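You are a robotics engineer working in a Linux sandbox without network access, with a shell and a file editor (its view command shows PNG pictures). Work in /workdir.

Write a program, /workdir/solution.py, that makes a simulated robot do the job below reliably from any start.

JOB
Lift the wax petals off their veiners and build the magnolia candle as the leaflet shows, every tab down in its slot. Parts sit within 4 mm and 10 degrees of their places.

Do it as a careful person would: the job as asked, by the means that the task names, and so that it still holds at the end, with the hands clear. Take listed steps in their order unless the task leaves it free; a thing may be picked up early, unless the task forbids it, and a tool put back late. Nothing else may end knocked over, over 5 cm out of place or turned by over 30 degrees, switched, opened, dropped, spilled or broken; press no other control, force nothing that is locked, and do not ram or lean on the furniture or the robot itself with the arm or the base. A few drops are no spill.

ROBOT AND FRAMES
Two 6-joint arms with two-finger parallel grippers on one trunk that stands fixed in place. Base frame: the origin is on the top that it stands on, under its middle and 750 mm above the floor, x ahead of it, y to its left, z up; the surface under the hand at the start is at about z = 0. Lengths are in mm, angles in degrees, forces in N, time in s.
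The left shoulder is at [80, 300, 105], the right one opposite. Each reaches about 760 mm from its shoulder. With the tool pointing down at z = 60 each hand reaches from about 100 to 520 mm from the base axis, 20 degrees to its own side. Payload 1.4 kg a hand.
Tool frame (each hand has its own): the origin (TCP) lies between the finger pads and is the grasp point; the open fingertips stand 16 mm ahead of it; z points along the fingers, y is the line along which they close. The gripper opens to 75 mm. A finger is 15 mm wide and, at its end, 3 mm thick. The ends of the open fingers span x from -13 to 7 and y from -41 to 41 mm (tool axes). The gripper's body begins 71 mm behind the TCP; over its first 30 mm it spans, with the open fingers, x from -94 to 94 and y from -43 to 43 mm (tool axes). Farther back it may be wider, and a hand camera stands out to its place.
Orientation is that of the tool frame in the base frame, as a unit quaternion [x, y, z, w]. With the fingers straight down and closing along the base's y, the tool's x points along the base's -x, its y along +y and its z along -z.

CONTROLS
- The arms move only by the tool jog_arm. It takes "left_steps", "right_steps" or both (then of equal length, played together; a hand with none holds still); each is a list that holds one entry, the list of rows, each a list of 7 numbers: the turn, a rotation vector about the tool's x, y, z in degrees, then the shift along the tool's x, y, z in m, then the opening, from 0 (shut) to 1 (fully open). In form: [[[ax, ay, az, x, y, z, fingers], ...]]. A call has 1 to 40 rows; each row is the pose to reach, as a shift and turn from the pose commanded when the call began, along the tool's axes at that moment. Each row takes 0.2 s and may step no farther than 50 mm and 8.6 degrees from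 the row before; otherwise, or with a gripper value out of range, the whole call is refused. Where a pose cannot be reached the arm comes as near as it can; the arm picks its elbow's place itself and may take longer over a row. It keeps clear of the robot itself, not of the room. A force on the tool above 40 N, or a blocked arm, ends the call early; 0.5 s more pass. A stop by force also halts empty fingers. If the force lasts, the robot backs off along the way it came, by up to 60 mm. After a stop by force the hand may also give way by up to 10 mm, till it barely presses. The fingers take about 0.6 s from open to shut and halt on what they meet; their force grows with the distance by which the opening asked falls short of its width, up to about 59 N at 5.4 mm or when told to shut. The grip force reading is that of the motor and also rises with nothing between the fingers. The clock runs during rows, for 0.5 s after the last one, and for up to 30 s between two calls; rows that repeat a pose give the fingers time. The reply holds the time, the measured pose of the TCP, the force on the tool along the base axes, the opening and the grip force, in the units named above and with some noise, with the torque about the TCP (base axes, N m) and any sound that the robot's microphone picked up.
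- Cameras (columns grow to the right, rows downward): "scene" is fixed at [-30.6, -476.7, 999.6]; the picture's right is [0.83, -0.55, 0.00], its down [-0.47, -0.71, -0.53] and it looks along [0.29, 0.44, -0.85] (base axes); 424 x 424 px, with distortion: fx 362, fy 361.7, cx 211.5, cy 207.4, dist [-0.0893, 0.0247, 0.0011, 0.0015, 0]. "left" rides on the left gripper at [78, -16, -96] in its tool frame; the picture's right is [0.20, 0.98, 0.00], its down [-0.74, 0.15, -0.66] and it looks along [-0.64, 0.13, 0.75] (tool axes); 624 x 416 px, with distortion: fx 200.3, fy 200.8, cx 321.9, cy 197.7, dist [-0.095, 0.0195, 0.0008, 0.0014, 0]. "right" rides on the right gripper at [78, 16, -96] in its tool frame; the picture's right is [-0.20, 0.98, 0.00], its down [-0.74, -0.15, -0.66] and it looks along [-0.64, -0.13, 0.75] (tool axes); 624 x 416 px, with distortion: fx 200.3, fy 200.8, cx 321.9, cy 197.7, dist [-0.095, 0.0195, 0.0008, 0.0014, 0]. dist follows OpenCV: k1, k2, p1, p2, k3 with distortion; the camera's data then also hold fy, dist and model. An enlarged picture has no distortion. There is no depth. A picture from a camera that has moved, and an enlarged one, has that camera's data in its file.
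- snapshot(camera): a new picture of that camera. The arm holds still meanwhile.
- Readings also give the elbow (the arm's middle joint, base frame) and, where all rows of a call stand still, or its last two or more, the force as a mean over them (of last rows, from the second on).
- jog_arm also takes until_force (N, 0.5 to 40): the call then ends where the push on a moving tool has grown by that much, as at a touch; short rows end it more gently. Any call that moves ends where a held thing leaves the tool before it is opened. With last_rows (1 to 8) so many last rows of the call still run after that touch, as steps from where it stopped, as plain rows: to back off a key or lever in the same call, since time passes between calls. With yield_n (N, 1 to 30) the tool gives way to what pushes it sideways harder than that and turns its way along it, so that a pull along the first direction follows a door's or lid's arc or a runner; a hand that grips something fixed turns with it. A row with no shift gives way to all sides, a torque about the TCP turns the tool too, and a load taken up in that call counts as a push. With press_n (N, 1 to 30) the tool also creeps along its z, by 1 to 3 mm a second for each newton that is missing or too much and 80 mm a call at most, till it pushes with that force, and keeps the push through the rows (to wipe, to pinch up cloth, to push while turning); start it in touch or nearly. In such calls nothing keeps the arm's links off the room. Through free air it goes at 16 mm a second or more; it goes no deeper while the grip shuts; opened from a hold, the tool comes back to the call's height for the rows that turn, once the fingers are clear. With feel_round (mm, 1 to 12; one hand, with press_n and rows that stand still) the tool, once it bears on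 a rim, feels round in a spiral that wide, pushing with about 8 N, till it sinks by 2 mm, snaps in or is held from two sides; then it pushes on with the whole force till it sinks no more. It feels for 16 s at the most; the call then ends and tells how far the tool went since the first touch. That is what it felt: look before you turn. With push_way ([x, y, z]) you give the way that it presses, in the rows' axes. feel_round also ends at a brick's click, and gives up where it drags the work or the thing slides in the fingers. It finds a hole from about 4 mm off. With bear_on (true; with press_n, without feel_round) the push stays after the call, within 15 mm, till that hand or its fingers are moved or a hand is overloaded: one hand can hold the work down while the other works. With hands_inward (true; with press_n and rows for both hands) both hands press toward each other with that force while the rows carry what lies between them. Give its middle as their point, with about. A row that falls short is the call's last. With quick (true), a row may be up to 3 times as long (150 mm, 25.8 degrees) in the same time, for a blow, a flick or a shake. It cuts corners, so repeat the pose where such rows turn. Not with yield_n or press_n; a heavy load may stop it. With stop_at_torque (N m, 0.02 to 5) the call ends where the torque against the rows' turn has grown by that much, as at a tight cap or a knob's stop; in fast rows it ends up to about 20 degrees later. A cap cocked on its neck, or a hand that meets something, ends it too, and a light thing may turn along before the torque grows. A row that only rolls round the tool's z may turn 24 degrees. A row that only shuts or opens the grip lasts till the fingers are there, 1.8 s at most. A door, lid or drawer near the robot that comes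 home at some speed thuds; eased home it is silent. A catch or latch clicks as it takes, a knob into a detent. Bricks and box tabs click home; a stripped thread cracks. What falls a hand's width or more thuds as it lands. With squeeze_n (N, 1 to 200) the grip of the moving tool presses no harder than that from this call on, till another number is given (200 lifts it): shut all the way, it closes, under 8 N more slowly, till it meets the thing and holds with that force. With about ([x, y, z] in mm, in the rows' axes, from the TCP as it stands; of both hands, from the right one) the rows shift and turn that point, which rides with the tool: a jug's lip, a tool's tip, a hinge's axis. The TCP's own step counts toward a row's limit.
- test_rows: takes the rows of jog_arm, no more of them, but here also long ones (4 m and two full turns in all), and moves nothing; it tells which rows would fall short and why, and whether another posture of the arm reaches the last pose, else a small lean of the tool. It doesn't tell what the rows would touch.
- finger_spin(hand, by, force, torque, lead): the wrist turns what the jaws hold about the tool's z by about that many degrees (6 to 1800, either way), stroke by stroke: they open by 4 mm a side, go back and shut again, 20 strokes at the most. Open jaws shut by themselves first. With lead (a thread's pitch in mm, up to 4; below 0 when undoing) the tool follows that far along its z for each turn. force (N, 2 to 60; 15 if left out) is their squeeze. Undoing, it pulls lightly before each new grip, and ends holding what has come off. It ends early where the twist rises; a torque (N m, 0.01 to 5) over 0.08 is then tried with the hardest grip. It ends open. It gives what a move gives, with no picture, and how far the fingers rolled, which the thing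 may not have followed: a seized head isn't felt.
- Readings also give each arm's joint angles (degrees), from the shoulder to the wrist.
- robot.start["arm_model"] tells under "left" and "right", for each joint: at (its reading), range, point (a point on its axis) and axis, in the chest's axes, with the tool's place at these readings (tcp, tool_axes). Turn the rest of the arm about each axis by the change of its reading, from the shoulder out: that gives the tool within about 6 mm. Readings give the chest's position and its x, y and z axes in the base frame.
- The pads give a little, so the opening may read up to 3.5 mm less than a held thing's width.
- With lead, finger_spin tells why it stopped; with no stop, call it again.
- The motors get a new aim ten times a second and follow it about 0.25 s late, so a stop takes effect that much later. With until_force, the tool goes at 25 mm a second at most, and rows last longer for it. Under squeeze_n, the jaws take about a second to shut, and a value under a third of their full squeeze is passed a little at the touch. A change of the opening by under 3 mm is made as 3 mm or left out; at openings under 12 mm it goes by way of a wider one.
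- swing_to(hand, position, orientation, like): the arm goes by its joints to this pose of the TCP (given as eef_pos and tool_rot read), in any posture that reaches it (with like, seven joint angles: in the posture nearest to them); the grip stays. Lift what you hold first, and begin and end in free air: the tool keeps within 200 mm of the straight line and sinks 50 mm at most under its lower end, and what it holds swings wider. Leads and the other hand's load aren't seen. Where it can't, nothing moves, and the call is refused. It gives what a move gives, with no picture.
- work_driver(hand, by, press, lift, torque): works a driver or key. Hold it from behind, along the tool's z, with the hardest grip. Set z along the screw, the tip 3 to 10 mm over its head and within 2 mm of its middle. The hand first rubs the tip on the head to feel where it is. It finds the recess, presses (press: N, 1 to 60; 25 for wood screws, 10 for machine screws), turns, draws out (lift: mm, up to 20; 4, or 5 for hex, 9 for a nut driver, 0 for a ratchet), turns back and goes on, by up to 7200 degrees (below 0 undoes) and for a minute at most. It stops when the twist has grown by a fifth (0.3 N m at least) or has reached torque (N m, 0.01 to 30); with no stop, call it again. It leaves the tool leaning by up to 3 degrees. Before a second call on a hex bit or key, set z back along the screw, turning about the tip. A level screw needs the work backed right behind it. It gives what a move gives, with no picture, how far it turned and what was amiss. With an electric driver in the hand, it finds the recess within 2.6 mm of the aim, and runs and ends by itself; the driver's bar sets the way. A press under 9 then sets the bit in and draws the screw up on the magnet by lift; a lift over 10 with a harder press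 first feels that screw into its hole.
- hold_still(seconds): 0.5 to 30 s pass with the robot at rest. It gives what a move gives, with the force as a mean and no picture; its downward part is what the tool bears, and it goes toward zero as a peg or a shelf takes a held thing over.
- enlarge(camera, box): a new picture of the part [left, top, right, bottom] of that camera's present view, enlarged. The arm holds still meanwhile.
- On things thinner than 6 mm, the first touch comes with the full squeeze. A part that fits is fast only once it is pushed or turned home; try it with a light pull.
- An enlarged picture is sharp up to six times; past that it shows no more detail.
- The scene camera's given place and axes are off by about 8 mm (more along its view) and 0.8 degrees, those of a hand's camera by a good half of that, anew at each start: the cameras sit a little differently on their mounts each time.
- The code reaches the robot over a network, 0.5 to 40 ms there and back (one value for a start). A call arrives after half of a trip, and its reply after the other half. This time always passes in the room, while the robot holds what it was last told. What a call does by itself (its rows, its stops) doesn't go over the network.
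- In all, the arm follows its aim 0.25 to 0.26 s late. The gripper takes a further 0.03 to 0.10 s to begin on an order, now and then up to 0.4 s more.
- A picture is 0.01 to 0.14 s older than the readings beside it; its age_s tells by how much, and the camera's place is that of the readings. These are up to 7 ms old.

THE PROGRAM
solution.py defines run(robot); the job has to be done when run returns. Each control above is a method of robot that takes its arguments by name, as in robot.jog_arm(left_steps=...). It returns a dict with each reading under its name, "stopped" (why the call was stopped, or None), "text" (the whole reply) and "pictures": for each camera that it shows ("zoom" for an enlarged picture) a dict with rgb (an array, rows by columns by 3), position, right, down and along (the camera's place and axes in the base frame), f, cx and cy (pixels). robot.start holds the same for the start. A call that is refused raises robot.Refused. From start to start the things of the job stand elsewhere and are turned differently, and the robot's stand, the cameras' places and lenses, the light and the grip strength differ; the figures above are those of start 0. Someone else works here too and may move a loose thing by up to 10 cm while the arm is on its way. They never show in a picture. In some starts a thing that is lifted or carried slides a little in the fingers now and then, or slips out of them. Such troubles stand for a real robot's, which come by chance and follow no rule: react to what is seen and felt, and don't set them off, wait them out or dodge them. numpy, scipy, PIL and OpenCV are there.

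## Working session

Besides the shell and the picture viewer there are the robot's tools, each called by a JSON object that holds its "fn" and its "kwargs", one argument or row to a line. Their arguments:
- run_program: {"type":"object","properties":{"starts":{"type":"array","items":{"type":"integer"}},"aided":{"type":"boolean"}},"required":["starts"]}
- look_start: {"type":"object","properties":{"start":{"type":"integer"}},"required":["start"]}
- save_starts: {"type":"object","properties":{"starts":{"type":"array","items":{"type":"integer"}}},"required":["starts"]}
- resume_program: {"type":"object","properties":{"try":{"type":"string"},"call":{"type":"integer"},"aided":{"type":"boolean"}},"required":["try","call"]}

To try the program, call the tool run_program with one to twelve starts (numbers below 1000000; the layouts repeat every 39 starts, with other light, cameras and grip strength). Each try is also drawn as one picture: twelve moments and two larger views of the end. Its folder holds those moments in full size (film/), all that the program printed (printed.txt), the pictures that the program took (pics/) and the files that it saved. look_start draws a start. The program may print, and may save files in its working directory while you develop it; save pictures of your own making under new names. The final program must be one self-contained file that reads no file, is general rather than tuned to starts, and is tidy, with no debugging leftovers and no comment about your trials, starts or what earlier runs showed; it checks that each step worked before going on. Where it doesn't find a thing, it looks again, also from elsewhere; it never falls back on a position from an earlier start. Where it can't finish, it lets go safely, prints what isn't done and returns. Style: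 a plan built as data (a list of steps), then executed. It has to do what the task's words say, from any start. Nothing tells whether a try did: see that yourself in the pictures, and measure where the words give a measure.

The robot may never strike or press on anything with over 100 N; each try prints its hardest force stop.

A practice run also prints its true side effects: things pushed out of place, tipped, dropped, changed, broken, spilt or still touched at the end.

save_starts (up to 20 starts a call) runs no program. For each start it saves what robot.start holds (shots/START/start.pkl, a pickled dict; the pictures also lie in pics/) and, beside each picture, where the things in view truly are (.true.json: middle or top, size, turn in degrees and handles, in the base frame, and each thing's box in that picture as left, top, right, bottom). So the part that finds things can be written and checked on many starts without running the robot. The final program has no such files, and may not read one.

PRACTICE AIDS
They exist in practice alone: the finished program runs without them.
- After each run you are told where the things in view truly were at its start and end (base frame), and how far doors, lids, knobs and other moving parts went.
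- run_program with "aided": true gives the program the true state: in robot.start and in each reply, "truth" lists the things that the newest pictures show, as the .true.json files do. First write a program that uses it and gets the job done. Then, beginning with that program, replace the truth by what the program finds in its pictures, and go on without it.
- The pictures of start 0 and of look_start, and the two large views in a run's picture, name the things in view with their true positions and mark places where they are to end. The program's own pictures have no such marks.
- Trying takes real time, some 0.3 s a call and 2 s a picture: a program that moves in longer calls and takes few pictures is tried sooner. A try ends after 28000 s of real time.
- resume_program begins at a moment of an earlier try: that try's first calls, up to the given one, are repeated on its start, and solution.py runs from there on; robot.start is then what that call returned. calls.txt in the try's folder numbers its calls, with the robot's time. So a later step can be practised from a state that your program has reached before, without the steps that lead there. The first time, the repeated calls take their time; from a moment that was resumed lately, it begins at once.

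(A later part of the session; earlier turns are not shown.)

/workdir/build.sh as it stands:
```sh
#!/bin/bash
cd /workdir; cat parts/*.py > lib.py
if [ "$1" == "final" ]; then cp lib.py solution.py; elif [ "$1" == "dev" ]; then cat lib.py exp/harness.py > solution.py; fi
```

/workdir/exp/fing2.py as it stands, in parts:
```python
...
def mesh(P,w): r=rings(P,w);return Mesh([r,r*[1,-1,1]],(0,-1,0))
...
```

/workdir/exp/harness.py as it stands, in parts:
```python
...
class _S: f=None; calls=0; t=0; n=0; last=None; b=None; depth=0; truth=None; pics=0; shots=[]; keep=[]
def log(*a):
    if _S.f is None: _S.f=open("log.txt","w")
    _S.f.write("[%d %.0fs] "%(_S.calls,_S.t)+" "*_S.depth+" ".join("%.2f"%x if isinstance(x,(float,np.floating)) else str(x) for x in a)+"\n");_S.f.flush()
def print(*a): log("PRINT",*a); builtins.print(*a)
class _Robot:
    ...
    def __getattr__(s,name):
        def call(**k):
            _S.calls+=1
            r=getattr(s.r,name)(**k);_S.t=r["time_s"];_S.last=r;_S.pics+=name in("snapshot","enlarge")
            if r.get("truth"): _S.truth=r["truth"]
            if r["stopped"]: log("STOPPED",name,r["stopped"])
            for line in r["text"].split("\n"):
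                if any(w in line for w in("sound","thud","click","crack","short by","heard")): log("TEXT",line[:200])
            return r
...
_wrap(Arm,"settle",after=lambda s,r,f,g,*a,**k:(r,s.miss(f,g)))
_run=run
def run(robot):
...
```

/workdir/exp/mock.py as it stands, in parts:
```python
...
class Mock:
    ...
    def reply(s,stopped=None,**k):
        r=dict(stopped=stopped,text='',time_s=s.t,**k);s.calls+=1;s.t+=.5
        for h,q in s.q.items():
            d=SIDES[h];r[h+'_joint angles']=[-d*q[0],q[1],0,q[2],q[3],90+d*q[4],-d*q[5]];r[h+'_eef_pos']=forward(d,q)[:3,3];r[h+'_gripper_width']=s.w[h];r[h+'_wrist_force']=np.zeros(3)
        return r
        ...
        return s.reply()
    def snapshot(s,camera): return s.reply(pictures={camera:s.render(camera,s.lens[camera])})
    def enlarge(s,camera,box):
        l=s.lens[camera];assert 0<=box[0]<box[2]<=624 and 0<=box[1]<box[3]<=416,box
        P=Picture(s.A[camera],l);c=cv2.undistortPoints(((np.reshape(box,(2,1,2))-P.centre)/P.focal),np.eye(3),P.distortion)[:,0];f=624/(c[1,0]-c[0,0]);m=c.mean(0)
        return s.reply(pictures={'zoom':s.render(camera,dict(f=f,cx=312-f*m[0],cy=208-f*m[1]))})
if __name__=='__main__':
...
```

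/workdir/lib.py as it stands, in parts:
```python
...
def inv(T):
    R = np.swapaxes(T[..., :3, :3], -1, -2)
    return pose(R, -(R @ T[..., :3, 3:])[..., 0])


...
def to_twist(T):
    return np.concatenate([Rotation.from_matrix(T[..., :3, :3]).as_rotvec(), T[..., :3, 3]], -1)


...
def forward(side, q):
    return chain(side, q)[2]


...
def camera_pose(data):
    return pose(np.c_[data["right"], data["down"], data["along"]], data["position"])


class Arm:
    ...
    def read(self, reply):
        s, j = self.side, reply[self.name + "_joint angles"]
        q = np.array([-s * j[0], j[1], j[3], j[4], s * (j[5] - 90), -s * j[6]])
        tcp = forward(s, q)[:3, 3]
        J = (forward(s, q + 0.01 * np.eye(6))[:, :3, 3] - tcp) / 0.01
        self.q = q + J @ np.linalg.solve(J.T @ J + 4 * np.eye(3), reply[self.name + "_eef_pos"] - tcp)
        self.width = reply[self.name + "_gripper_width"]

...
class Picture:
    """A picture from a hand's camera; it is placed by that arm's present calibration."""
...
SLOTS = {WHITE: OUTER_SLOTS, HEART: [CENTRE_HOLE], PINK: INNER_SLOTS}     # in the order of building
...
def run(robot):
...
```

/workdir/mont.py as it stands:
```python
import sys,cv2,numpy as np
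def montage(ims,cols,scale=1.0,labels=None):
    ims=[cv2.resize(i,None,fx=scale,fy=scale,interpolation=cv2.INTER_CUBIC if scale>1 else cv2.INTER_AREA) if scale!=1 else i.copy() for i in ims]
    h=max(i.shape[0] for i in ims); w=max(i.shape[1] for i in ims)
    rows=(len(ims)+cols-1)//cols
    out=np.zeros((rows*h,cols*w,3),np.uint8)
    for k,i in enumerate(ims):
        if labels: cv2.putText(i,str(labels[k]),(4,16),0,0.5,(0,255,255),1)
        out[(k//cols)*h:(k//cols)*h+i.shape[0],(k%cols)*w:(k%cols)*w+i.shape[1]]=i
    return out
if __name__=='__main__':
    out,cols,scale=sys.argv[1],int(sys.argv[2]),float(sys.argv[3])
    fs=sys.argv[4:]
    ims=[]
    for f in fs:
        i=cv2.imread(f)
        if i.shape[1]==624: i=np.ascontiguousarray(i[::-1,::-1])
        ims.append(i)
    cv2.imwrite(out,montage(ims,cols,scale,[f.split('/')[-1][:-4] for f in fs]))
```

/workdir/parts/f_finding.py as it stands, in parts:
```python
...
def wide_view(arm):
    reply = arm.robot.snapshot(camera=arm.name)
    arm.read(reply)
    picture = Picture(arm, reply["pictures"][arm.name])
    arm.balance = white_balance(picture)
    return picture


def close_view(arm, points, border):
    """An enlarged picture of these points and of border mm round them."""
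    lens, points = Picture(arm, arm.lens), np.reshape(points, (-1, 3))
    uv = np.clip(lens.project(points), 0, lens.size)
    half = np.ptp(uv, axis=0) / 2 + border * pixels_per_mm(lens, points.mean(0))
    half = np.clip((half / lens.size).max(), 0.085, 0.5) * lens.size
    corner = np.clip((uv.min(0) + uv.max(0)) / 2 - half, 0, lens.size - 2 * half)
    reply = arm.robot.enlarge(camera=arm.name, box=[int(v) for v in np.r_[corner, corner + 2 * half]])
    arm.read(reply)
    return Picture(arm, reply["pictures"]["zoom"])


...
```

{"fn": "run_program", "kwargs": {
  "starts": [0,3,5],
  "aided": true
}}

```text
start 0: the program ran to its end; ended at 1 s after 2 calls; force stops 0; side effects: none; picture: runs/013_start0/film.png
truly, at the start (base frame, mm): large white petal middle [193.0, 114.0, 2.0], turned 24.0 degrees; large white petal middle [171.0, 290.0, 5.0], turned 96.0 degrees; large white petal middle [296.0, 485.0, 2.0], turned -126.0 degrees; large white petal middle [479.0, 293.0, 2.0], turned 84.0 degrees; large white petal middle [463.0, 111.0, 2.0], turned 150.0 degrees; small pink petal middle [456.0, -45.0, 2.0], turned -165.0 degrees; small pink petal middle [242.0, 24.0, 2.0], turned 12.0 degrees; small pink petal middle [253.0, -343.0, 2.0], turned 84.0 degrees; small pink petal middle [338.0, -51.0, 2.0], turned 81.0 degrees; small pink petal middle [153.0, -120.0, 2.0], turned 80.0 degrees; yellow candle heart middle [501.0, -409.0, 26.0], turned 30.0 degrees; peg block middle [395.0, -325.0, 8.0], turned -90.0 degrees; large casting veiner middle [399.0, 330.0, 19.0], turned 0.0 degrees; large casting veiner middle [399.0, 245.0, 19.0], turned 0.0 degrees; small casting veiner middle [392.0, -240.0, 22.0], turned 0.0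 degrees; small casting veiner middle [267.0, -295.0, 22.0], turned 0.0 degrees
truly, at the end (base frame, mm): large white petal middle [193.0, 114.0, 2.0], turned 24.0 degrees; large white petal middle [171.0, 290.0, 5.0], turned 96.0 degrees; large white petal middle [296.0, 485.0, 2.0], turned -126.0 degrees; large white petal middle [479.0, 293.0, 2.0], turned 84.0 degrees; large white petal middle [463.0, 111.0, 2.0], turned 150.0 degrees; small pink petal middle [456.0, -45.0, 2.0], turned -165.0 degrees; small pink petal middle [242.0, 24.0, 2.0], turned 12.0 degrees; small pink petal middle [253.0, -343.0, 2.0], turned 84.0 degrees; small pink petal middle [338.0, -51.0, 2.0], turned 81.0 degrees; small pink petal middle [153.0, -120.0, 2.0], turned 80.0 degrees; yellow candle heart middle [501.0, -409.0, 26.0], turned 30.0 degrees; peg block middle [395.0, -325.0, 8.0], turned -90.0 degrees; large casting veiner middle [399.0, 330.0, 19.0], turned 0.0 degrees; large casting veiner middle [399.0, 245.0, 19.0], turned 0.0 degrees; small casting veiner middle [392.0, -240.0, 22.0], turned 0.0 degrees; small casting veiner middle [267.0, -295.0, 22.0], turned 0.0 degrees
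 line 1752, in run
    if not carry_out(builder, step):
           ~~~~~~~~~^^^^^^^^^^^^^^^
  File "solution.py", line 1742, in carry_out
    step.action(builder, *step.arguments)
    ~~~~~~~~~~~^^^^^^^^^^^^^^^^^^^^^^^^^^
  File "solution.py", line 1268, in fold_arms
    wide_view(arm)
    ~~~~~~~~~^^^^^
  File "solution.py", line 797, in wide_view
    reply = arm.robot.snapshot(camera=arm.name)
  File "solution.py", line 1773, in call
    r=getattr(s.r,name)(**k);_S.t=r["time_s"];_S.last=r;_S.pics+=name in("snapshot","enlarge")
                                  ~^^^^^^^^^^
KeyError: 'time_s'

start 3: the program ran to its end; ended at 1 s after 2 calls; force stops 0; side effects: none; picture: runs/013_start3/film.png
truly, at the start (base frame, mm): large white petal middle [273.0, 126.0, 27.0], turned 3.0 degrees; large white petal middle [240.0, 209.0, 27.0], turned -7.0 degrees; large white petal middle [374.0, 338.0, 2.0], turned 60.0 degrees; large white petal middle [212.0, 13.0, 2.0], turned 121.0 degrees; large white petal middle [463.0, -27.0, 2.0], turned -77.0 degrees; small pink petal middle [460.0, -370.0, 2.0], turned -167.0 degrees; small pink petal middle [465.0, -146.0, 2.0], turned 95.0 degrees; small pink petal middle [353.0, -173.0, 2.0], turned -171.0 degrees; small pink petal middle [197.0, -372.0, 2.0], turned -104.0 degrees; small pink petal middle [181.0, -95.0, 2.0], turned 79.0 degrees; yellow candle heart middle [445.0, -284.0, 26.0], turned -85.0 degrees; small casting veiner middle [392.0, -255.0, 22.0], turned 0.0 degrees; small casting veiner middle [392.0, -340.0, 22.0], turned 0.0 degrees; large casting veiner middle [399.0, 230.0, 19.0], turned 0.0 degrees; large casting veiner middle [274.0, 285.0, 19.0], turned 0.0 degrees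; small casting veiner middle [267.0, -310.0, 22.0], turned 0.0 degrees
truly, at the end (base frame, mm): large white petal middle [273.0, 126.0, 27.0], turned 3.0 degrees; large white petal middle [240.0, 209.0, 27.0], turned -7.0 degrees; large white petal middle [374.0, 338.0, 2.0], turned 60.0 degrees; large white petal middle [212.0, 13.0, 2.0], turned 121.0 degrees; large white petal middle [463.0, -27.0, 2.0], turned -77.0 degrees; small pink petal middle [460.0, -370.0, 2.0], turned -167.0 degrees; small pink petal middle [465.0, -146.0, 2.0], turned 95.0 degrees; small pink petal middle [353.0, -173.0, 2.0], turned -171.0 degrees; small pink petal middle [197.0, -372.0, 2.0], turned -104.0 degrees; small pink petal middle [181.0, -95.0, 2.0], turned 79.0 degrees; yellow candle heart middle [445.0, -284.0, 26.0], turned -85.0 degrees; small casting veiner middle [392.0, -255.0, 22.0], turned 0.0 degrees; small casting veiner middle [392.0, -340.0, 22.0], turned 0.0 degrees; large casting veiner middle [399.0, 230.0, 19.0], turned 0.0 degrees; large casting veiner middle [274.0, 285.0, 19.0], turned 0.0 degrees; small casting veiner middle [267.0, -310.0, 22.0], turned 0.0 degrees
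 line 1752, in run
    if not carry_out(builder, step):
           ~~~~~~~~~^^^^^^^^^^^^^^^
  File "solution.py", line 1742, in carry_out
    step.action(builder, *step.arguments)
    ~~~~~~~~~~~^^^^^^^^^^^^^^^^^^^^^^^^^^
  File "solution.py", line 1268, in fold_arms
    wide_view(arm)
    ~~~~~~~~~^^^^^
  File "solution.py", line 797, in wide_view
    reply = arm.robot.snapshot(camera=arm.name)
  File "solution.py", line 1773, in call
    r=getattr(s.r,name)(**k);_S.t=r["time_s"];_S.last=r;_S.pics+=name in("snapshot","enlarge")
                                  ~^^^^^^^^^^
KeyError: 'time_s'

start 5: the program ran to its end; ended at 1 s after 2 calls; force stops 0; side effects: none; picture: runs/013_start5/film.png
truly, at the start (base frame, mm): large white petal middle [323.0, -38.0, 2.0], turned -121.0 degrees; large white petal middle [303.0, 92.0, 27.0], turned 2.0 degrees; large white petal middle [505.0, 156.0, 2.0], turned 166.0 degrees; large white petal middle [116.0, 147.0, 2.0], turned 93.0 degrees; large white petal middle [167.0, 11.0, 2.0], turned 158.0 degrees; small pink petal middle [343.0, -283.0, 2.0], turned -166.0 degrees; small pink petal middle [540.0, -510.0, 2.0], turned 148.0 degrees; small pink petal middle [142.0, -473.0, 2.0], turned 121.0 degrees; small pink petal middle [428.0, -601.0, 2.0], turned 162.0 degrees; small pink petal middle [544.0, -401.0, 2.0], turned 108.0 degrees; yellow candle heart middle [335.0, -435.0, 26.0], turned -33.0 degrees; small casting veiner middle [267.0, -495.0, 22.0], turned 0.0 degrees; large casting veiner middle [274.0, 185.0, 19.0], turned 0.0 degrees; large casting veiner middle [399.0, 130.0, 19.0], turned 0.0 degrees; small casting veiner middle [267.0, -410.0, 22.0], turned 0.0 degrees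; large casting veiner middle [293.0, 92.0, 19.0], turned 2.0 degrees
truly, at the end (base frame, mm): large white petal middle [323.0, -38.0, 2.0], turned -121.0 degrees; large white petal middle [303.0, 92.0, 27.0], turned 2.0 degrees; large white petal middle [505.0, 156.0, 2.0], turned 166.0 degrees; large white petal middle [116.0, 147.0, 2.0], turned 93.0 degrees; large white petal middle [167.0, 11.0, 2.0], turned 158.0 degrees; small pink petal middle [343.0, -283.0, 2.0], turned -166.0 degrees; small pink petal middle [540.0, -510.0, 2.0], turned 148.0 degrees; small pink petal middle [142.0, -473.0, 2.0], turned 121.0 degrees; small pink petal middle [428.0, -601.0, 2.0], turned 162.0 degrees; small pink petal middle [544.0, -401.0, 2.0], turned 108.0 degrees; yellow candle heart middle [335.0, -435.0, 26.0], turned -33.0 degrees; small casting veiner middle [267.0, -495.0, 22.0], turned 0.0 degrees; large casting veiner middle [274.0, 185.0, 19.0], turned 0.0 degrees; large casting veiner middle [399.0, 130.0, 19.0], turned 0.0 degrees; small casting veiner middle [267.0, -410.0, 22.0], turned 0.0 degrees; large casting veiner middle [293.0, 92.0, 19.0], turned 2.0 degrees
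 line 1752, in run
    if not carry_out(builder, step):
           ~~~~~~~~~^^^^^^^^^^^^^^^
  File "solution.py", line 1742, in carry_out
    step.action(builder, *step.arguments)
    ~~~~~~~~~~~^^^^^^^^^^^^^^^^^^^^^^^^^^
  File "solution.py", line 1268, in fold_arms
    wide_view(arm)
    ~~~~~~~~~^^^^^
  File "solution.py", line 797, in wide_view
    reply = arm.robot.snapshot(camera=arm.name)
  File "solution.py", line 1773, in call
    r=getattr(s.r,name)(**k);_S.t=r["time_s"];_S.last=r;_S.pics+=name in("snapshot","enlarge")
                                  ~^^^^^^^^^^
KeyError: 'time_s'
```

```bash
cd /workdir && python3 - <<'E'
p='parts/f_finding.py';s=open(p).read()
s=s.replace('''    reply = arm.robot.snapshot(camera=arm.name)
    arm.read(reply)
    picture = Picture(arm, reply["pictures"][arm.name])
''','''    picture = Picture(arm, arm.robot.snapshot(camera=arm.name)["pictures"][arm.name])
''')
s=s.replace('''    arm.read(reply)
    return Picture(arm, reply["pictures"]["zoom"])''','''    return Picture(arm, reply["pictures"]["zoom"])''')
open(p,'w').write(s)
p='exp/harness.py';s=open(p).read()
s=s.replace('''_S.t=r["time_s"];_S.last=r;_S.pics+=name in("snapshot","enlarge")
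''','''_S.pics+=name in("snapshot","enlarge")
            if "time_s" in r: _S.t=r["time_s"];_S.last=r
''').replace('''if r["stopped"]: log''','''if r.get("stopped"): log''').replace('r["text"].split','r.get("text","").split')
s=s.replace('''_run=run''','''_pi=Picture.__init__
def _pinit(s,arm,data):
    _pi(s,arm,data)
    if data is not arm.lens and "position" in data and data.get("age_s") is not None and not MOCK:
        d=to_twist(inv(forward(arm.side,arm.q)@arm.nominal_mount)@camera_pose(data))*np.r_[[57.3]*3,1,1,1]
        if abs(d[:3]).max()>.15 or abs(d[3:]).max()>.4: log("DRIFT",d)
Picture.__init__=_pinit
MOCK=__name__=="lib"
_run=run''')
open(p,'w').write(s)
p='exp/mock.py';s=open(p).read()
s=s.replace("def snapshot(s,camera): return s.reply(pictures","def snapshot(s,camera): s.calls+=1;return dict(pictures").replace("return s.reply(pictures={'zoom'","s.calls+=1;return dict(pictures={'zoom'")
open(p,'w').write(s)
E
./build.sh dev; rm -f /tmp/mock/*; time python3 exp/mock.py - 1 | tail -3
```

```text
seat pink petal 5 of 5: the pink petal isn't where it was
Not done: seat pink petal 5 of 5
1 sim 640 calls 467 pics 199 cpu 27 [335. 245.]
real	0m30.027s
user	0m30.434s
sys	0m0.188s
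```

{"fn": "run_program", "kwargs": {
  "starts": [0,3],
  "aided": true
}}

```text
start 0: the program ran to its end; ended at 1786 s after 1071 calls; force stops 0; side effects: none; picture: runs/014_start0/film.png
truly, at the start (base frame, mm): large white petal middle [193.0, 114.0, 2.0], turned 24.0 degrees; large white petal middle [171.0, 290.0, 5.0], turned 96.0 degrees; large white petal middle [296.0, 485.0, 2.0], turned -126.0 degrees; large white petal middle [479.0, 293.0, 2.0], turned 84.0 degrees; large white petal middle [463.0, 111.0, 2.0], turned 150.0 degrees; small pink petal middle [456.0, -45.0, 2.0], turned -165.0 degrees; small pink petal middle [242.0, 24.0, 2.0], turned 12.0 degrees; small pink petal middle [253.0, -343.0, 2.0], turned 84.0 degrees; small pink petal middle [338.0, -51.0, 2.0], turned 81.0 degrees; small pink petal middle [153.0, -120.0, 2.0], turned 80.0 degrees; yellow candle heart middle [501.0, -409.0, 26.0], turned 30.0 degrees; peg block middle [395.0, -325.0, 8.0], turned -90.0 degrees; large casting veiner middle [399.0, 330.0, 19.0], turned 0.0 degrees; large casting veiner middle [399.0, 245.0, 19.0], turned 0.0 degrees; small casting veiner middle [392.0, -240.0, 22.0], turned 0.0 degrees; small casting veiner middle [267.0, -295.0, 22.0], turned 0.0 degrees
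truly, at the end (base frame, mm): large white petal middle [193.0, 114.0, 2.0], turned 24.0 degrees; large white petal middle [171.0, 290.0, 5.0], turned 96.0 degrees; large white petal middle [296.0, 485.0, 2.0], turned -126.0 degrees; large white petal middle [479.0, 293.0, 2.0], turned 84.0 degrees; large white petal middle [230.0, -57.0, 2.0], turned 148.0 degrees; small pink petal middle [456.0, -45.0, 2.0], turned -165.0 degrees; small pink petal middle [242.0, 24.0, 2.0], turned 12.0 degrees; small pink petal middle [253.0, -343.0, 2.0], turned 84.0 degrees; small pink petal middle [338.0, -51.0, 2.0], turned 81.0 degrees; small pink petal middle [153.0, -120.0, 2.0], turned 80.0 degrees; yellow candle heart middle [501.0, -409.0, 26.0], turned 30.0 degrees; small casting veiner middle [267.0, -295.0, 22.0], turned 0.0 degrees; large casting veiner middle [274.0, 385.0, 19.0], turned 0.0 degrees; large casting veiner middle [214.0, 299.0, 19.0], turned -12.0 degrees; small casting veiner middle [267.0, -210.0, 22.0], turned 0.0 degrees; peg block middle [395.0, -325.0, 8.0], turned -90.0 degrees
seat white petal 1 of 5: the white petal won't go down in its slot
seat white petal 1 of 5: the white petal won't go down in its slot
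seat white petal 1 of 5: the white petal won't go down in its slot
seat white petal 1 of 5: the white petal won't go down in its slot
seat white petal 1 of 5: the white petal is still not seated
seat white petal 1 of 5: the white petal is still not seated
seat white petal 1 of 5: the white petal is still not seated
seat white petal 1 of 5: the white petal is still not seated
seat white petal 1 of 5: the white petal is still not seated
seat white petal 1 of 5: the white petal is still not seated
Not done: seat white petal 1 of 5; seat white petal 2 of 5; seat white petal 3 of 5; seat white petal 4 of 5; seat white petal 5 of 5; seat heart 1 of 1; seat pink petal 1 of 5; seat pink petal 2 of 5; seat pink petal 3 of 5; seat pink petal 4 of 5; seat pink petal 5 of 5

start 3: the program ran to its end; ended at 2235 s after 1196 calls; force stops 0; side effects: none; picture: runs/014_start3/film.png
truly, at the start (base frame, mm): large white petal middle [273.0, 126.0, 27.0], turned 3.0 degrees; large white petal middle [240.0, 209.0, 27.0], turned -7.0 degrees; large white petal middle [374.0, 338.0, 2.0], turned 60.0 degrees; large white petal middle [212.0, 13.0, 2.0], turned 121.0 degrees; large white petal middle [463.0, -27.0, 2.0], turned -77.0 degrees; small pink petal middle [460.0, -370.0, 2.0], turned -167.0 degrees; small pink petal middle [465.0, -146.0, 2.0], turned 95.0 degrees; small pink petal middle [353.0, -173.0, 2.0], turned -171.0 degrees; small pink petal middle [197.0, -372.0, 2.0], turned -104.0 degrees; small pink petal middle [181.0, -95.0, 2.0], turned 79.0 degrees; yellow candle heart middle [445.0, -284.0, 26.0], turned -85.0 degrees; small casting veiner middle [392.0, -255.0, 22.0], turned 0.0 degrees; small casting veiner middle [392.0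, -340.0, 22.0], turned 0.0 degrees; large casting veiner middle [399.0, 230.0, 19.0], turned 0.0 degrees; large casting veiner middle [274.0, 285.0, 19.0], turned 0.0 degrees; small casting veiner middle [267.0, -310.0, 22.0], turned 0.0 degrees
truly, at the end (base frame, mm): large white petal middle [273.0, 126.0, 27.0], turned 3.0 degrees; large white petal middle [240.0, 209.0, 27.0], turned -7.0 degrees; large white petal middle [374.0, 338.0, 2.0], turned 60.0 degrees; large white petal middle [224.0, 44.0, 2.0], turned 180.0 degrees; large white petal middle [463.0, -27.0, 2.0], turned -77.0 degrees; small pink petal middle [460.0, -370.0, 2.0], turned -167.0 degrees; small pink petal middle [465.0, -146.0, 2.0], turned 95.0 degrees; small pink petal middle [353.0, -173.0, 2.0], turned -171.0 degrees; small pink petal middle [197.0, -372.0, 2.0], turned -104.0 degrees; small pink petal middle [181.0, -95.0, 2.0], turned 79.0 degrees; yellow candle heart middle [445.0, -284.0, 26.0], turned -85.0 degrees; large casting veiner middle [274.0, 285.0, 19.0], turned 0.0 degrees; small casting veiner middle [267.0, -395.0, 22.0], turned 0.0 degrees; large casting veiner middle [230.0, 211.0, 19.0], turned -7.0 degrees; small casting veiner middle [267.0, -310.0, 22.0], turned 0.0 degrees; large casting veiner middle [399.0, 230.0, 19.0], turned 0.0 degrees
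seat white petal 1 of 5: the white petal won't go down in its slot
seat white petal 1 of 5: the white petal won't go down in its slot
seat white petal 1 of 5: the white petal is still not seated
seat white petal 1 of 5: the white petal is still not seated
seat white petal 1 of 5: the white petal is still not seated
seat white petal 1 of 5: the white petal is still not seated
seat white petal 1 of 5: the white petal is still not seated
seat white petal 1 of 5: the white petal is still not seated
seat white petal 1 of 5: the white petal is still not seated
seat white petal 1 of 5: the white petal is still not seated
Not done: seat white petal 1 of 5; seat white petal 2 of 5; seat white petal 3 of 5; seat white petal 4 of 5; seat white petal 5 of 5; seat heart 1 of 1; seat pink petal 1 of 5; seat pink petal 2 of 5; seat pink petal 3 of 5; seat pink petal 4 of 5; seat pink petal 5 of 5
```

```bash
cd /workdir; grep -c DRIFT runs/014_start0/log.txt; grep -v "scan\|DRIFT" runs/014_start0/log.txt | head -90 | cut -c1-175; grep DRIFT runs/014_start0/log.txt | head -5
```

```text
156
[9 10s] sight_base -> left True [-14.   7.  85.  71. -22. -75.] [330.9   37.76] -0.58 [ 0.    0.12  0.14  0.26 -2.01 -0.68]
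[11 15s] sight_base -> left True [-42.   5.  92.  57.   1.   2.] [331.31  37.81] -1.68 [-0.    0.83 -0.39  0.4  -2.45  0.19]
[17 23s] sight_base -> left True [   2.  -19.  134.   46.  -50. -110.] [329.55  38.09] -1.78 [ 0.    0.32  0.02  0.48 -2.78  0.47]
[19 28s] sight_base -> left True [ -54.  -27.  137.   23.   33. -107.] [330.98  37.87] -1.37 [-0.    0.32  0.13  0.1  -2.62  0.21]
[26 41s] sight_base -> left True [-84. -12. 118.  81.  44. 109.] [329.77  37.93] -1.29 [ 0.   -0.02  0.47  0.07 -2.62  0.03]
[28 46s] sight_base -> left True [-70.  31.  74.  82.  55.  -1.] [330.67  37.71] -1.07 [ 0.    0.24  0.3   0.01 -2.6  -0.21]
[34 54s] sight_base -> left True [-42. -26. 137.  19. -12. 102.] [330.86  37.81] -1.01 [ 0.    0.22  0.32  0.02 -2.58 -0.2 ]
[37 61s] sight_base -> left True [-19.  30.  71.  82. -51.  20.] [330.7  37.9] -1.06 [ 0.    0.17  0.38 -0.03 -2.59 -0.17]
[40 68s] sight_base -> left True [-72.  -7. 123.  27.  45.  56.] [330.43  37.99] -1.08 [-0.    0.14  0.41 -0.02 -2.59 -0.15]
[43 76s] sight_base -> right True [50. 17. 78. 60.  1. -2.] [340.76  49.06] 1.23 [ 1.23  0.01  0.01 -2.71 -0.03  0.55]
[49 85s] sight_base -> right True [-12. -38. 133.  72.  49.  98.] [342.15  50.61] 1.55 [ 0.98  0.11 -0.5  -2.82 -0.15 -0.21]
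[51 89s] sight_base -> right True [ 60. -14. 129.  18. -30. 106.] [342.28  50.85] 1.56 [ 0.96 -0.01 -0.27 -3.05 -0.07 -0.19]
[57 100s] sight_base -> right True [  38.   -8.  124.   19.   34. -110.] [342.04  50.59] 1.50 [ 0.97 -0.08 -0.25 -2.92 -0.01 -0.24]
[61 111s] sight_base -> right True [ 7. 32. 92. 76. 62. 79.] [342.08  50.64] 1.51 [ 1.02  0.03 -0.36 -2.9  -0.05 -0.3 ]
[68 126s] sight_base -> right True [  77.  -16.  122.   61.  -32. -112.] [341.95  50.49] 1.48 [ 1.   -0.07 -0.23 -2.97 -0.09 -0.19]
[72 137s] sight_base -> right True [ 22.   5. 117.  29.  29. 114.] [341.82  50.33] 1.45 [ 1.01 -0.13 -0.21 -2.95 -0.09 -0.15]
[76 149s] sight_base -> right True [ 86.  34.  67.  73. -49. -76.] [342.1   50.75] 1.49 [ 0.97 -0.04 -0.16 -3.14  0.01 -0.07]
[80 156s]  identify -> [203.4  106.16   6.56] white petal 0.91 [172.99 103.72  12.83] yaw 25 tilt 39.4 roll 0.3
[81 156s]  identify -> [ 163.87 -107.77    4.68] pink petal 0.91 [ 160.94 -140.59    8.09] yaw 82 tilt 59.3 roll 0.3
[82 156s]  identify -> [256.86  29.53   4.68] pink petal 0.93 [228.13  21.94   8.58] yaw 13 tilt 59.8 roll 0.0
[83 156s]  identify -> [344.85 -25.01   4.68] pink petal 0.69 [343.59 -67.48   7.99] yaw 80 tilt 59.9 roll -0.1
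[87 165s]  identify -> [465.24 125.77   6.56] white petal 0.96 [492.58 105.96  12.11] yaw 151 tilt 39.2 roll 0.0
[88 165s]  identify -> [646.08  79.06   6.56] no
[89 165s]  identify -> [630.38 111.63   6.56] no
[90 165s]  identify -> [595.69 -68.57   6.56] no
[91 165s]  identify -> [623.24  50.09   6.56] no
[92 165s]  identify -> [600.94  69.94  28.45] no
[93 165s]  identify -> [457.71 -39.45   4.68] pink petal 0.88 [486.11 -30.34   8.14] yaw -164 tilt 59.5 roll -0.1
[96 169s]  identify -> [609.38 -80.54   6.56] no
[97 169s]  identify -> [626.68 -42.45   6.56] no
[98 169s]  identify -> [579.13 -88.72   6.56] no
[99 169s]  identify -> [596.54 -38.84   6.56] no
[100 169s]  identify -> [592.52 -68.47  28.45] no
[101 169s]  identify -> [ 265.92 -339.86    4.68] no
[102 169s]  identify -> [ 278.29 -324.6     4.68] no
[103 169s]  identify -> [625.83 -56.33   4.68] no
[110 188s]  identify -> [ 267.11 -367.93    4.68] pink petal 0.94 [ 266.88 -362.72    8.06] yaw 86 tilt 60.0 roll 0.5
[113 191s]  identify -> [ 519.41 -404.26   28.45] heart 0.48 [ 517.86 -402.44   12.55] yaw -1 tilt -0.1 roll -0.1
[121 208s]  identify -> [ 619.38 -120.74    6.56] no
[122 208s]  identify -> [ 591.15 -101.79    4.68] no
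[123 208s]  identify -> [635.71 -97.53   4.68] no
[126 211s]  identify -> [624.9   60.67   6.56] no
[127 211s]  identify -> [633.33  20.38   6.56] no
[128 211s]  identify -> [603.81 183.96   6.56] no
[129 211s]  identify -> [478.37 280.98   6.56] white petal 0.61 [477.3  273.82  18.63] yaw 84 tilt 38.0 roll -3.2
[130 211s]  identify -> [618.45  -5.44   6.56] no
[134 220s]  identify -> [160.87 300.23   6.56] white petal 0.93 [179.29 262.95  12.35] yaw 116 tilt 36.9 roll -24.2
[139 226s]  identify -> [607.44 175.02   4.68] no
[145 237s]  identify -> [282.64 485.89   6.56] white petal 0.92 [303.78 515.73  10.53] yaw -124 tilt 39.3 roll -0.4
[145 237s] fetch white petal cpu 21 pics 78
[147 241s]  inspect -> left white petal True 0.98 [169.73 103.83  13.35] yaw 25 tilt 40.0 roll 0.2 low 1.05 true [193.0, 114.0, 2.0] yaw 24.0 tilt 39
[149 245s]  inspect -> left white petal True 0.94 [494.97 108.8   12.37] yaw 151 tilt 39.3 roll 0.4 low 0.70 true [463.0, 111.0, 2.0] yaw 150.0 tilt 39
[153 256s]  inspect -> left white petal True 0.97 [475.01 275.11   9.01] yaw 85 tilt 39.4 roll 0.2 low -2.70 true [479.0, 293.0, 2.0] yaw 84.0 tilt 39
[155 259s]  inspect -> left white petal True 0.92 [176.65 262.2   12.68] yaw 115 tilt 36.6 roll -24.1 low 0.13 true [171.0, 290.0, 5.0] yaw 96.0 tilt 43
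[157 264s]  inspect -> left white petal True 0.94 [302.91 515.58  11.1 ] yaw -125 tilt 38.9 roll -0.8 low -0.64 true [296.0, 485.0, 2.0] yaw -126.0 tilt 39
[157 264s]  choose -> white petal None [494.97 108.8   12.37] left B phi 0 side 0 at [31.49 -0.   20.38]  left 5.3
[159 269s]  measure -> True 0.96 [491.76 104.31   9.76] yaw 151 tilt 39.4 roll 0.3 low -1.89
[161 271s]  measure -> True 0.96 [492.12 105.06   9.64] yaw 151 tilt 39.3 roll 0.1 low -2.01
[162 272s]  settle -> True [-0.04 -0.07  0.32  1.04  0.32 -0.09]
[162 272s]  close_on [-25.  16. 118.   7.  -2.   5.] B phi 0 side 0 at [32.04  0.83 20.93] F [0.5 0.6 0.9]
[165 276s]   see_held -> 0.81 w 54.10 B phi -0 side -0 at [31.71  0.1  21.01] F [-0.1  0.7 -2.8]
[165 276s] insert 1
[167 280s]  see_flower -> 0.72 [-0.12  0.11 -0.25 -1.82 -0.36 -0.67]
[167 280s]  see_held -> 0.86 w 54.10 B phi -0 side -0 at [31.67  0.11 21.  ] foot [-0.87 -3.04 18.31] yaw 0 tilt 0.1 roll -0.3 F [ 0.8 -0.7  2.1]
[169 282s]  see_flower -> 0.70 [-0.32  0.24 -0.16 -2.28 -1.78 -0.72]
[169 282s]  see_held -> 0.88 w 54.10 B phi -0 side 0 at [31.63  0.12 20.93] foot [ 0.4  -0.31  4.23] yaw 0 tilt 0.2 roll -0.0 F [0.4 0.3 1.6]
[174 287s]  settle -> True [ 0.69 -0.15  0.1   0.02  0.07  0.03]
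[175 287s]  see_flower -> 0.71 [-0.32  0.32 -0.07 -1.54 -0.23 -0.99]
[175 287s]  see_held -> 0.89 w 54.10 B phi -0 side -0 at [31.63  0.07 20.92] foot [-2.18  0.99  4.47] yaw -0 tilt 0.6 roll 0.4 F [ 0.  -0.1 -1.6]
[176 288s]  settle -> True [ 0.32  0.13 -0.51  0.03  0.14 -0.  ]
[177 288s]  see_flower -> 0.81 [-0.26  0.23 -0.04 -0.64  0.14 -0.92]
[177 288s]  see_held -> 0.88 w 54.10 B phi -0 side -0 at [31.62  0.07 20.91] foot [-1.1   0.59  4.38] yaw 0 tilt 0.4 roll 0.1 F [-0.4  0.  -0.4]
[178 290s]  settle -> True [ 0.16  0.22  0.44  0.12 -0.28  0.04]
[179 290s]  see_flower -> 0.73 [-0.22  0.22 -0.06 -1.02  0.01 -0.85]
[179 290s]  see_held -> 0.88 w 54.10 B phi -0 side -0 at [31.65  0.08 20.96] foot [-0.61 -0.85  4.22] yaw -0 tilt 0.3 roll -0.2 F [ 0.2  0.1 -0.2]
[181 291s]  see_flower -> 0.75 [-0.23  0.23 -0.08 -1.53 -0.36 -0.89]
[181 291s]  see_held -> 0.94 w 54.10 B phi 0 side -0 at [31.64  0.09 20.94] foot [ 0.57 -0.11 -2.53] yaw -0 tilt -0.6 roll 0.5 F [-2.1  0.8  0.3]
[183 293s]  see_flower -> 0.70 [-0.28  0.17 -0.18 -1.64 -1.22 -0.15]
[183 293s]  see_held -> 0.90 w 54.10 B phi 1 side -0 at [31.71  0.08 20.93] foot [  0.34  -0.21 -11.56] yaw -0 tilt 0.5 roll 0.0 F [ 3.2 -1.7  1.3]
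[185 295s]  see_flower -> 0.69 [-0.23  0.19 -0.23 -1.96 -1.23 -0.93]
[185 295s]  see_held -> 0.93 w 54.10 B phi 2 side -0 at [31.84  0.03 20.89] foot [  0.16  -0.13 -11.49] yaw -0 tilt 1.4 roll -0.0 F [0.8 0.5 2.8]
[187 296s]  see_flower -> 0.73 [-0.29  0.19 -0.22 -2.03 -1.4  -0.9 ]
[187 296s]  see_held -> 0.91 w 54.10 B phi 4 side -0 at [32.08  0.04 20.86] foot [  0.3   -0.17 -11.17] yaw 0 tilt 1.9 roll -0.1 F [-1.8  4.   0.8]
[189 297s]  see_flower -> 0.68 [-0.27  0.2  -0.21 -2.27 -1.44 -0.95]
[189 297s]  see_held -> 0.97 w 54.10 B phi 8 side -1 at [32.54 -0.   20.78] foot [ -0.07  -0.22 -11.2 ] yaw 0 tilt 3.8 roll -0.0 F [-2.6  3.8  1.3]
[189 297s] PRINT seat white petal 1 of 5: the white petal won't go down in its slot
[189 297s] back_off 54.10
[190 299s] insert 0
[192 304s]  see_flower -> 0.75 [ 0.05  0.29 -0.39 -1.39 -0.06 -0.37]
[192 304s]  see_held -> 0.95 w 54.10 B phi 7 side -1 at [32.37  0.02 20.74] foot [-0.56 -0.32 13.53] yaw 0 tilt -1.1 roll -0.0 F [ 1.2 -0.2  1. ]
[8 10s]  DRIFT [ 0.05  0.    0.07  0.97 -0.04  0.4 ]
[9 10s]  DRIFT [ 0.05  0.02  0.05  0.88 -0.02  0.44]
[17 23s]  DRIFT [ 0.05 -0.02  0.04  0.72  0.8   0.5 ]
[19 28s]  DRIFT [ 0.08 -0.09 -0.03  0.73  0.5  -0.37]
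[21 30s] DRIFT [ 0.09 -0.1  -0.04  0.77  0.58 -0.4 ]
```

```bash
cd /workdir && for s in 0 3; do grep -h "check_seated\|PRINT\|TEXT\|STOPPED\|set_down\|choose" runs/014_start$s/log.txt | head -24 | cut -c1-175; done; grep -h "see_held" runs/014_start[03]/log.txt | grep -o "foot \[[^]]*\]" | awk '{gsub(/[\[\]]/," ");if($4<-9)print $4}' | sort -n | tr '\n' ' '
```

```text
[157 264s]  choose -> white petal None [494.97 108.8   12.37] left B phi 0 side 0 at [31.49 -0.   20.38]  left 5.3
[189 297s] PRINT seat white petal 1 of 5: the white petal won't go down in its slot
[208 316s] PRINT seat white petal 1 of 5: the white petal won't go down in its slot
[224 336s] PRINT seat white petal 1 of 5: the white petal won't go down in its slot
[225 338s] set_down [234.   -86.46  11.68] yaw 90 tilt 39.4 roll 0.0
[235 358s]  choose -> white petal None [234.   -81.14  14.06] left B phi 0 side 0 at [31.49 -0.   20.38]  left 5.3
[260 388s] PRINT seat white petal 1 of 5: the white petal won't go down in its slot
[261 389s] set_down [470.23 137.89  11.68] yaw 120 tilt 39.4 roll 0.0
[268 405s]  choose -> white petal None [471.79 136.37  11.14] left B phi 0 side 0 at [31.49 -0.   20.38]  left 5.3
[276 417s] set_down [262.11 -70.23  11.68] yaw 150 tilt 39.4 roll 0.0
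[285 434s]  choose -> white petal None [260.89 -70.52  13.69] left B phi 0 side 0 at [31.49 -0.   20.38]  left 5.3
[294 446s] set_down [470.23 137.89  11.68] yaw 120 tilt 39.4 roll 0.0
[300 461s]  choose -> white petal None [472.67 141.21  11.39] left B phi 0 side 0 at [31.49 -0.   20.38]  left 5.3
[308 473s] set_down [262.11 -70.23  11.68] yaw 150 tilt 39.4 roll 0.0
[317 490s]  choose -> white petal None [261.4  -71.3   13.64] left B phi 0 side 0 at [31.49 -0.   20.38]  left 5.3
[326 502s] set_down [470.23 137.89  11.68] yaw 120 tilt 39.4 roll 0.0
[332 517s]  choose -> white petal None [470.75 138.54  10.97] left B phi 0 side 0 at [31.49 -0.   20.38]  left 5.3
[340 530s] set_down [262.11 -70.23  11.68] yaw 150 tilt 39.4 roll 0.0
[349 546s]  choose -> white petal None [261.65 -70.79  13.75] left B phi 0 side 0 at [31.49 -0.   20.38]  left 5.3
[359 559s] set_down [470.23 137.89  11.68] yaw 120 tilt 39.4 roll 0.0
[365 574s]  choose -> white petal None [470.49 139.72  11.35] left B phi 0 side 0 at [31.49 -0.   20.38]  left 5.3
[375 589s] set_down [262.11 -70.23  11.68] yaw 150 tilt 39.4 roll 0.0
[382 602s] PRINT seat white petal 1 of 5: the white petal is still not seated
[385 608s]  choose -> white petal None [259.68 -71.06  13.69] left B phi 0 side 0 at [31.49 -0.   20.38]  left 5.3
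[149 257s]  choose -> white petal None [233.98 -11.26  14.44] left B phi -8 side 0 at [30.52 -0.   20.52]  left 5.4
[177 288s] PRINT seat white petal 1 of 5: the white petal won't go down in its slot
[201 310s] PRINT seat white petal 1 of 5: the white petal won't go down in its slot
[202 312s] set_down [113.77 -50.11  11.68] yaw 60 tilt 39.4 roll 0.0
[209 329s]  choose -> white petal None [114.94 -49.55  15.17] left B phi -8 side 0 at [30.52 -0.   20.52]  left 5.4
[218 342s] set_down [538.46 286.    11.68] yaw 180 tilt 39.4 roll 0.0
[227 361s]  choose -> white petal None [539.09 286.08  12.04] left B phi -8 side 0 at [30.52 -0.   20.52]  left 5.4
[237 375s] set_down [137.77 -22.11  11.68] yaw 60 tilt 39.4 roll 0.0
[244 393s]  choose -> white petal None [138.41 -22.24  15.23] left B phi -8 side 0 at [30.52 -0.   20.52]  left 5.4
[252 405s] set_down [270.46  50.    11.68] yaw 180 tilt 39.4 roll 0.0
[259 422s]  choose -> white petal None [270.33  50.76  13.55] left B phi -8 side 0 at [30.52 -0.   20.52]  left 5.4
[267 433s] set_down [125.77 -30.11  11.68] yaw 60 tilt 39.4 roll 0.0
[274 450s]  choose -> white petal None [125.76 -28.61  15.77] left B phi -8 side 0 at [30.52 -0.   20.52]  left 5.4
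[282 462s] set_down [262.46  46.    11.68] yaw 180 tilt 39.4 roll 0.0
[289 480s]  choose -> white petal None [262.33  45.72  15.03] left B phi -8 side 0 at [30.52 -0.   20.52]  left 5.4
[297 493s] set_down [121.77 -34.11  11.68] yaw 60 tilt 39.4 roll 0.0
[305 512s]  choose -> white petal None [122.43 -32.33  15.95] left B phi -8 side 0 at [30.52 -0.   20.52]  left 5.4
[313 524s] set_down [258.46  46.    11.68] yaw 180 tilt 39.4 roll 0.0
[318 538s] PRINT seat white petal 1 of 5: the white petal is still not seated
[321 544s]  choose -> white petal None [259.22  47.53  13.68] left B phi -8 side 0 at [30.52 -0.   20.52]  left 5.4
[329 556s] set_down [117.77 -38.11  11.68] yaw 60 tilt 39.4 roll 0.0
[336 574s]  choose -> white petal None [117.15 -37.6   15.88] left B phi -8 side 0 at [30.52 -0.   20.52]  left 5.4
[344 586s] set_down [254.46  46.    11.68] yaw 180 tilt 39.4 roll 0.0
[351 603s]  choose -> white petal None [255.19  45.99  14.21] left B phi -8 side 0 at [30.52 -0.   20.52]  left 5.4
-12.03 -11.66 -11.62 -11.61 -11.6 -11.58 -11.56 -11.53 -11.5 -11.5 -11.49 -11.49 -11.48 -11.48 -11.48 -11.45 -11.4 -11.39 -11.35 -11.34 -11.32 -11.21 -11.2 -11.17 
```

View /workdir/runs/014_start0/film.png

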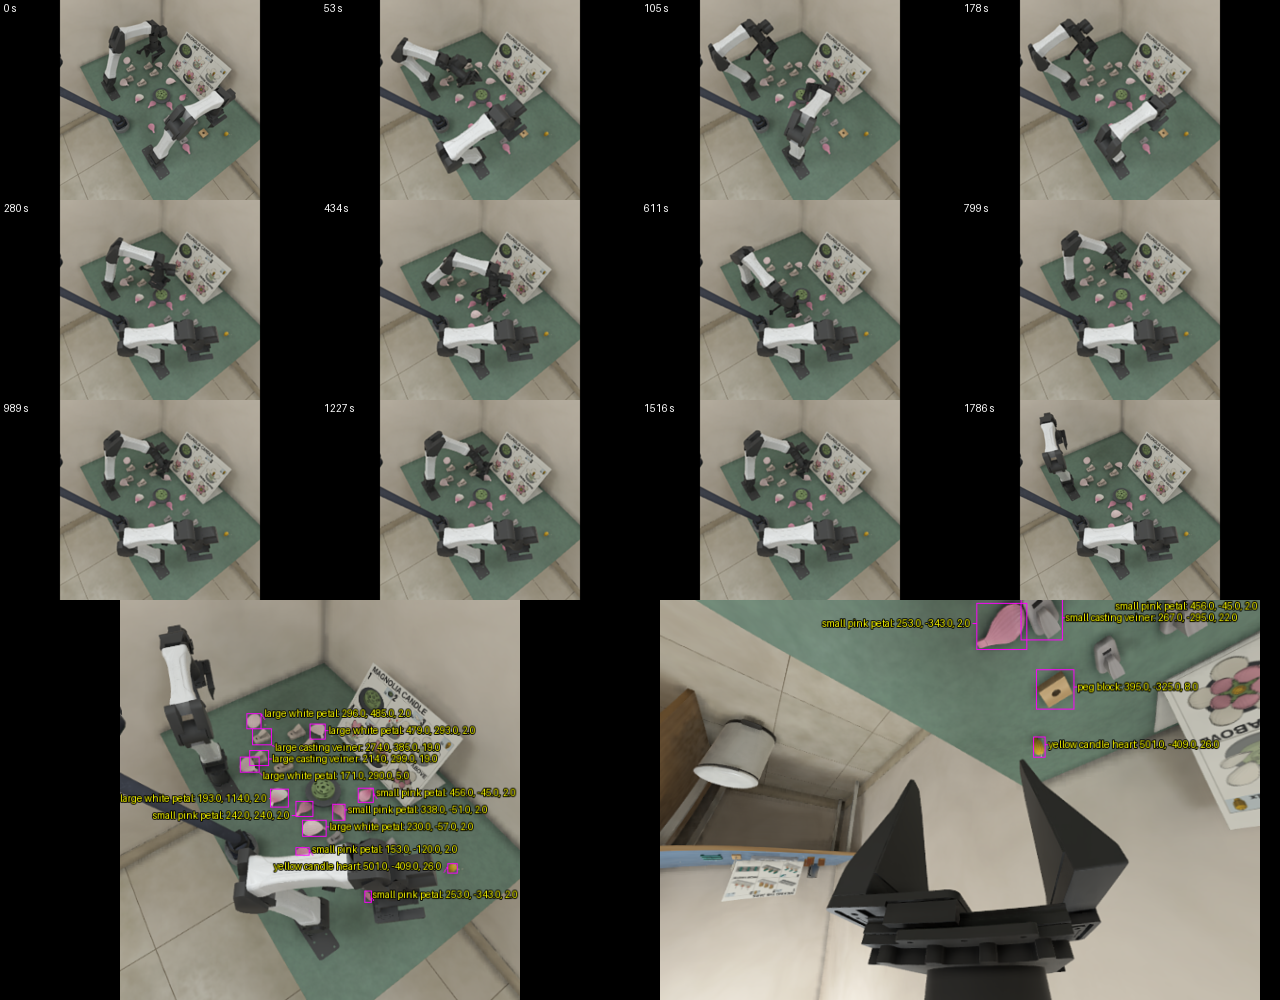

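```bash
cd /workdir && cat > shot.py <<'E'
#!/usr/bin/env python3
"""shot.py RUN call call ... [-n no overlay] [-s scale] [-c cols]"""
import sys,pickle,cv2,numpy as np,glob
from mont import montage
def load(run):
    out={}
    with open((run if run.startswith('/') else '/workdir/runs/'+run)+'/shots.pkl','rb') as f:
        while 1:
            try: r=pickle.load(f);out[r['call']]=r
            except EOFError: return out
def image(r,overlay=True,scale=1):
    im=cv2.resize(cv2.imdecode(r['jpg'],1),None,fx=scale,fy=scale,interpolation=cv2.INTER_CUBIC)
    if overlay:
        for c,f in zip([(255,0,0),(0,0,255),(0,255,255),(255,255,0),(255,0,255)]*9,r['fits']):
            for u in f['uv']: cv2.circle(im,tuple(np.round(((u+.5)*scale-.5)*16).astype(int)),14,c,-1,cv2.LINE_AA,4)
    return np.ascontiguousarray(im[::-1,::-1])
if __name__=='__main__':
    a=sys.argv[1:];ov='-n' not in a;a=[x for x in a if x!='-n'];sc,cols=1,3
    if '-s' in a: i=a.index('-s');sc=float(a[i+1]);del a[i:i+2]
    if '-c' in a: i=a.index('-c');cols=int(a[i+1]);del a[i:i+2]
    ims=[];lab=[]
    for x in a:
        if '_' in x or '/' in x: S=load(x);continue
        c=max(k for k in S if k<=int(x));ims.append(image(S[c],ov,sc));lab.append('%d '%c+' '.join('%.2f'%f['score'] for f in S[c]['fits']))
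    cv2.imwrite('/workdir/v/s.png',montage(ims,min(cols,len(ims)),1,lab))
E
python3 shot.py 014_start0 179 183 206 222 89 129 -n -c 3; python3 -c "
from lib import *
for k in SLOTS: print(k.name,k.mesh.vertices.min(0),k.mesh.vertices.max(0),np.ptp(k.mesh.vertices,axis=0))"; sed -n '/^\[189 /,/^\[225 /p' runs/014_start0/log.txt | grep "see_held\|insert" | cut -c1-150; grep -ho '"name": "flower base[^}]*}' runs/01[24]*/pics/*.json shots/*/pics/*.true.json | head -3
```

```text
white petal [ -2.03988471 -28.14       -13.54      ] [58.70408992 28.14       35.374126  ] [60.74397463 56.28       48.914126  ]
heart [-10.94 -10.94 -12.9 ] [10.94 10.94 31.1 ] [21.88 21.88 44.  ]
pink petal [ -2.69151585 -20.15554991 -12.6       ] [34.59230625 20.15554991 45.56005174] [37.28382209 40.31109981 58.16005174]
[189 297s]  see_held -> 0.97 w 54.10 B phi 8 side -1 at [32.54 -0.   20.78] foot [ -0.07  -0.22 -11.2 ] yaw 0 tilt 3.8 roll -0.0 F [-2.6  3.8  1.3]
[190 299s] insert 0
[192 304s]  see_held -> 0.95 w 54.10 B phi 7 side -1 at [32.37  0.02 20.74] foot [-0.56 -0.32 13.53] yaw 0 tilt -1.1 roll -0.0 F [ 1.2 -0.2  1. ]
[194 305s]  see_held -> 0.93 w 54.10 B phi 6 side -1 at [32.36  0.   20.74] foot [-0.69  0.8   2.71] yaw -0 tilt -0.0 roll 0.2 F [ 0.  -0.5  2.1]
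[198 308s]  see_held -> 0.92 w 54.10 B phi 6 side -1 at [32.38 -0.   20.74] foot [-0.54 -0.66  2.91] yaw 0 tilt -0.2 roll -0.0 F [ 0.5 -0.6 -0.1]
[200 310s]  see_held -> 0.95 w 54.10 B phi 7 side -1 at [32.37  0.01 20.79] foot [-0.64  0.35 -4.59] yaw -0 tilt 0.1 roll 1.0 F [-1.7  2.3  0.1]
[202 312s]  see_held -> 0.94 w 54.10 B phi 7 side -1 at [32.41 -0.01 20.76] foot [ -0.29   0.24 -11.61] yaw 0 tilt 0.1 roll 0.3 F [ 2.4 -3.7  1.5]
[204 313s]  see_held -> 0.95 w 54.10 B phi 7 side -1 at [32.42 -0.01 20.75] foot [ -0.15   0.14 -11.48] yaw 0 tilt 0.1 roll 0.1 F [ 2.  -2.8  2. ]
[206 314s]  see_held -> 0.92 w 54.10 B phi 11 side -1 at [32.89 -0.02 20.7 ] foot [ -0.8   -0.23 -12.03] yaw -0 tilt 3.3 roll 0.1 F [0.5 0.  3.2]
[208 316s]  see_held -> 0.87 w 54.30 B phi 14 side -1 at [33.23 -0.09 20.66] foot [ -0.36  -0.17 -11.58] yaw 0 tilt 3.0 roll -0.3 F [ 2.9 -2.8  2.6]
[209 318s] insert 3
[212 327s]  see_held -> 0.88 w 54.10 B phi 14 side -1 at [33.23 -0.06 20.64] foot [-0.08  0.9  12.43] yaw 0 tilt 0.7 roll 0.3 F [0.2 0.2 2.2]
[214 328s]  see_held -> 0.86 w 54.10 B phi 14 side -1 at [33.2  -0.06 20.59] foot [-0.08  0.56  3.52] yaw 0 tilt 0.4 roll 0.2 F [ 0.5 -0.5  1.1]
[216 330s]  see_held -> 0.87 w 54.10 B phi 14 side -1 at [33.22 -0.07 20.59] foot [-0.27 -0.73 -4.44] yaw 0 tilt 0.8 roll -0.9 F [-1.8  1.7  0.9]
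[218 332s]  see_held -> 0.80 w 54.30 B phi 16 side -1 at [33.47 -0.07 20.62] foot [ -0.29  -0.69 -11.48] yaw 0 tilt 2.1 roll 0.1 F [ 3.4 -2.5  2. ]
[220 333s]  see_held -> 0.79 w 54.10 B phi 17 side -1 at [33.62 -0.13 20.6 ] foot [ -0.22  -0.55 -11.48] yaw -0 tilt 1.0 roll -0.0 F [ 2.7 -1.8  2.1]
[222 334s]  see_held -> 0.74 w 54.30 B phi 21 side -1 at [34.08 -0.16 20.62] foot [ -0.35  -0.39 -11.5 ] yaw -0 tilt 3.5 roll 0.0 F [-0.2 -0.9  2.9]
[224 336s]  see_held -> 0.73 w 54.30 B phi 26 side -2 at [34.64 -0.23 20.67] foot [ -0.35  -0.15 -11.45] yaw -0 tilt 4.3 roll 0.2 F [ 3.1 -2.5  2.5]
"name": "flower base", "centre": [335.0, 245.0, 18.0], "size": [124.0, 124.0, 36.0], "yaw": -90.0, "tilt": 0, "foot_top_z": [0.0, 36.0], "box": [180, -25, 348, 118]}
"name": "flower base", "centre": [335.0, 245.0, 18.0], "size": [124.0, 124.0, 36.0], "yaw": -90.0, "tilt": 0, "foot_top_z": [0.0, 36.0]}
"name": "flower base", "centre": [335.0, 245.0, 18.0], "size": [124.0, 124.0, 36.0], "yaw": -90.0, "tilt": 0, "foot_top_z": [0.0, 36.0], "box": [191, 165, 218, 181]}
```

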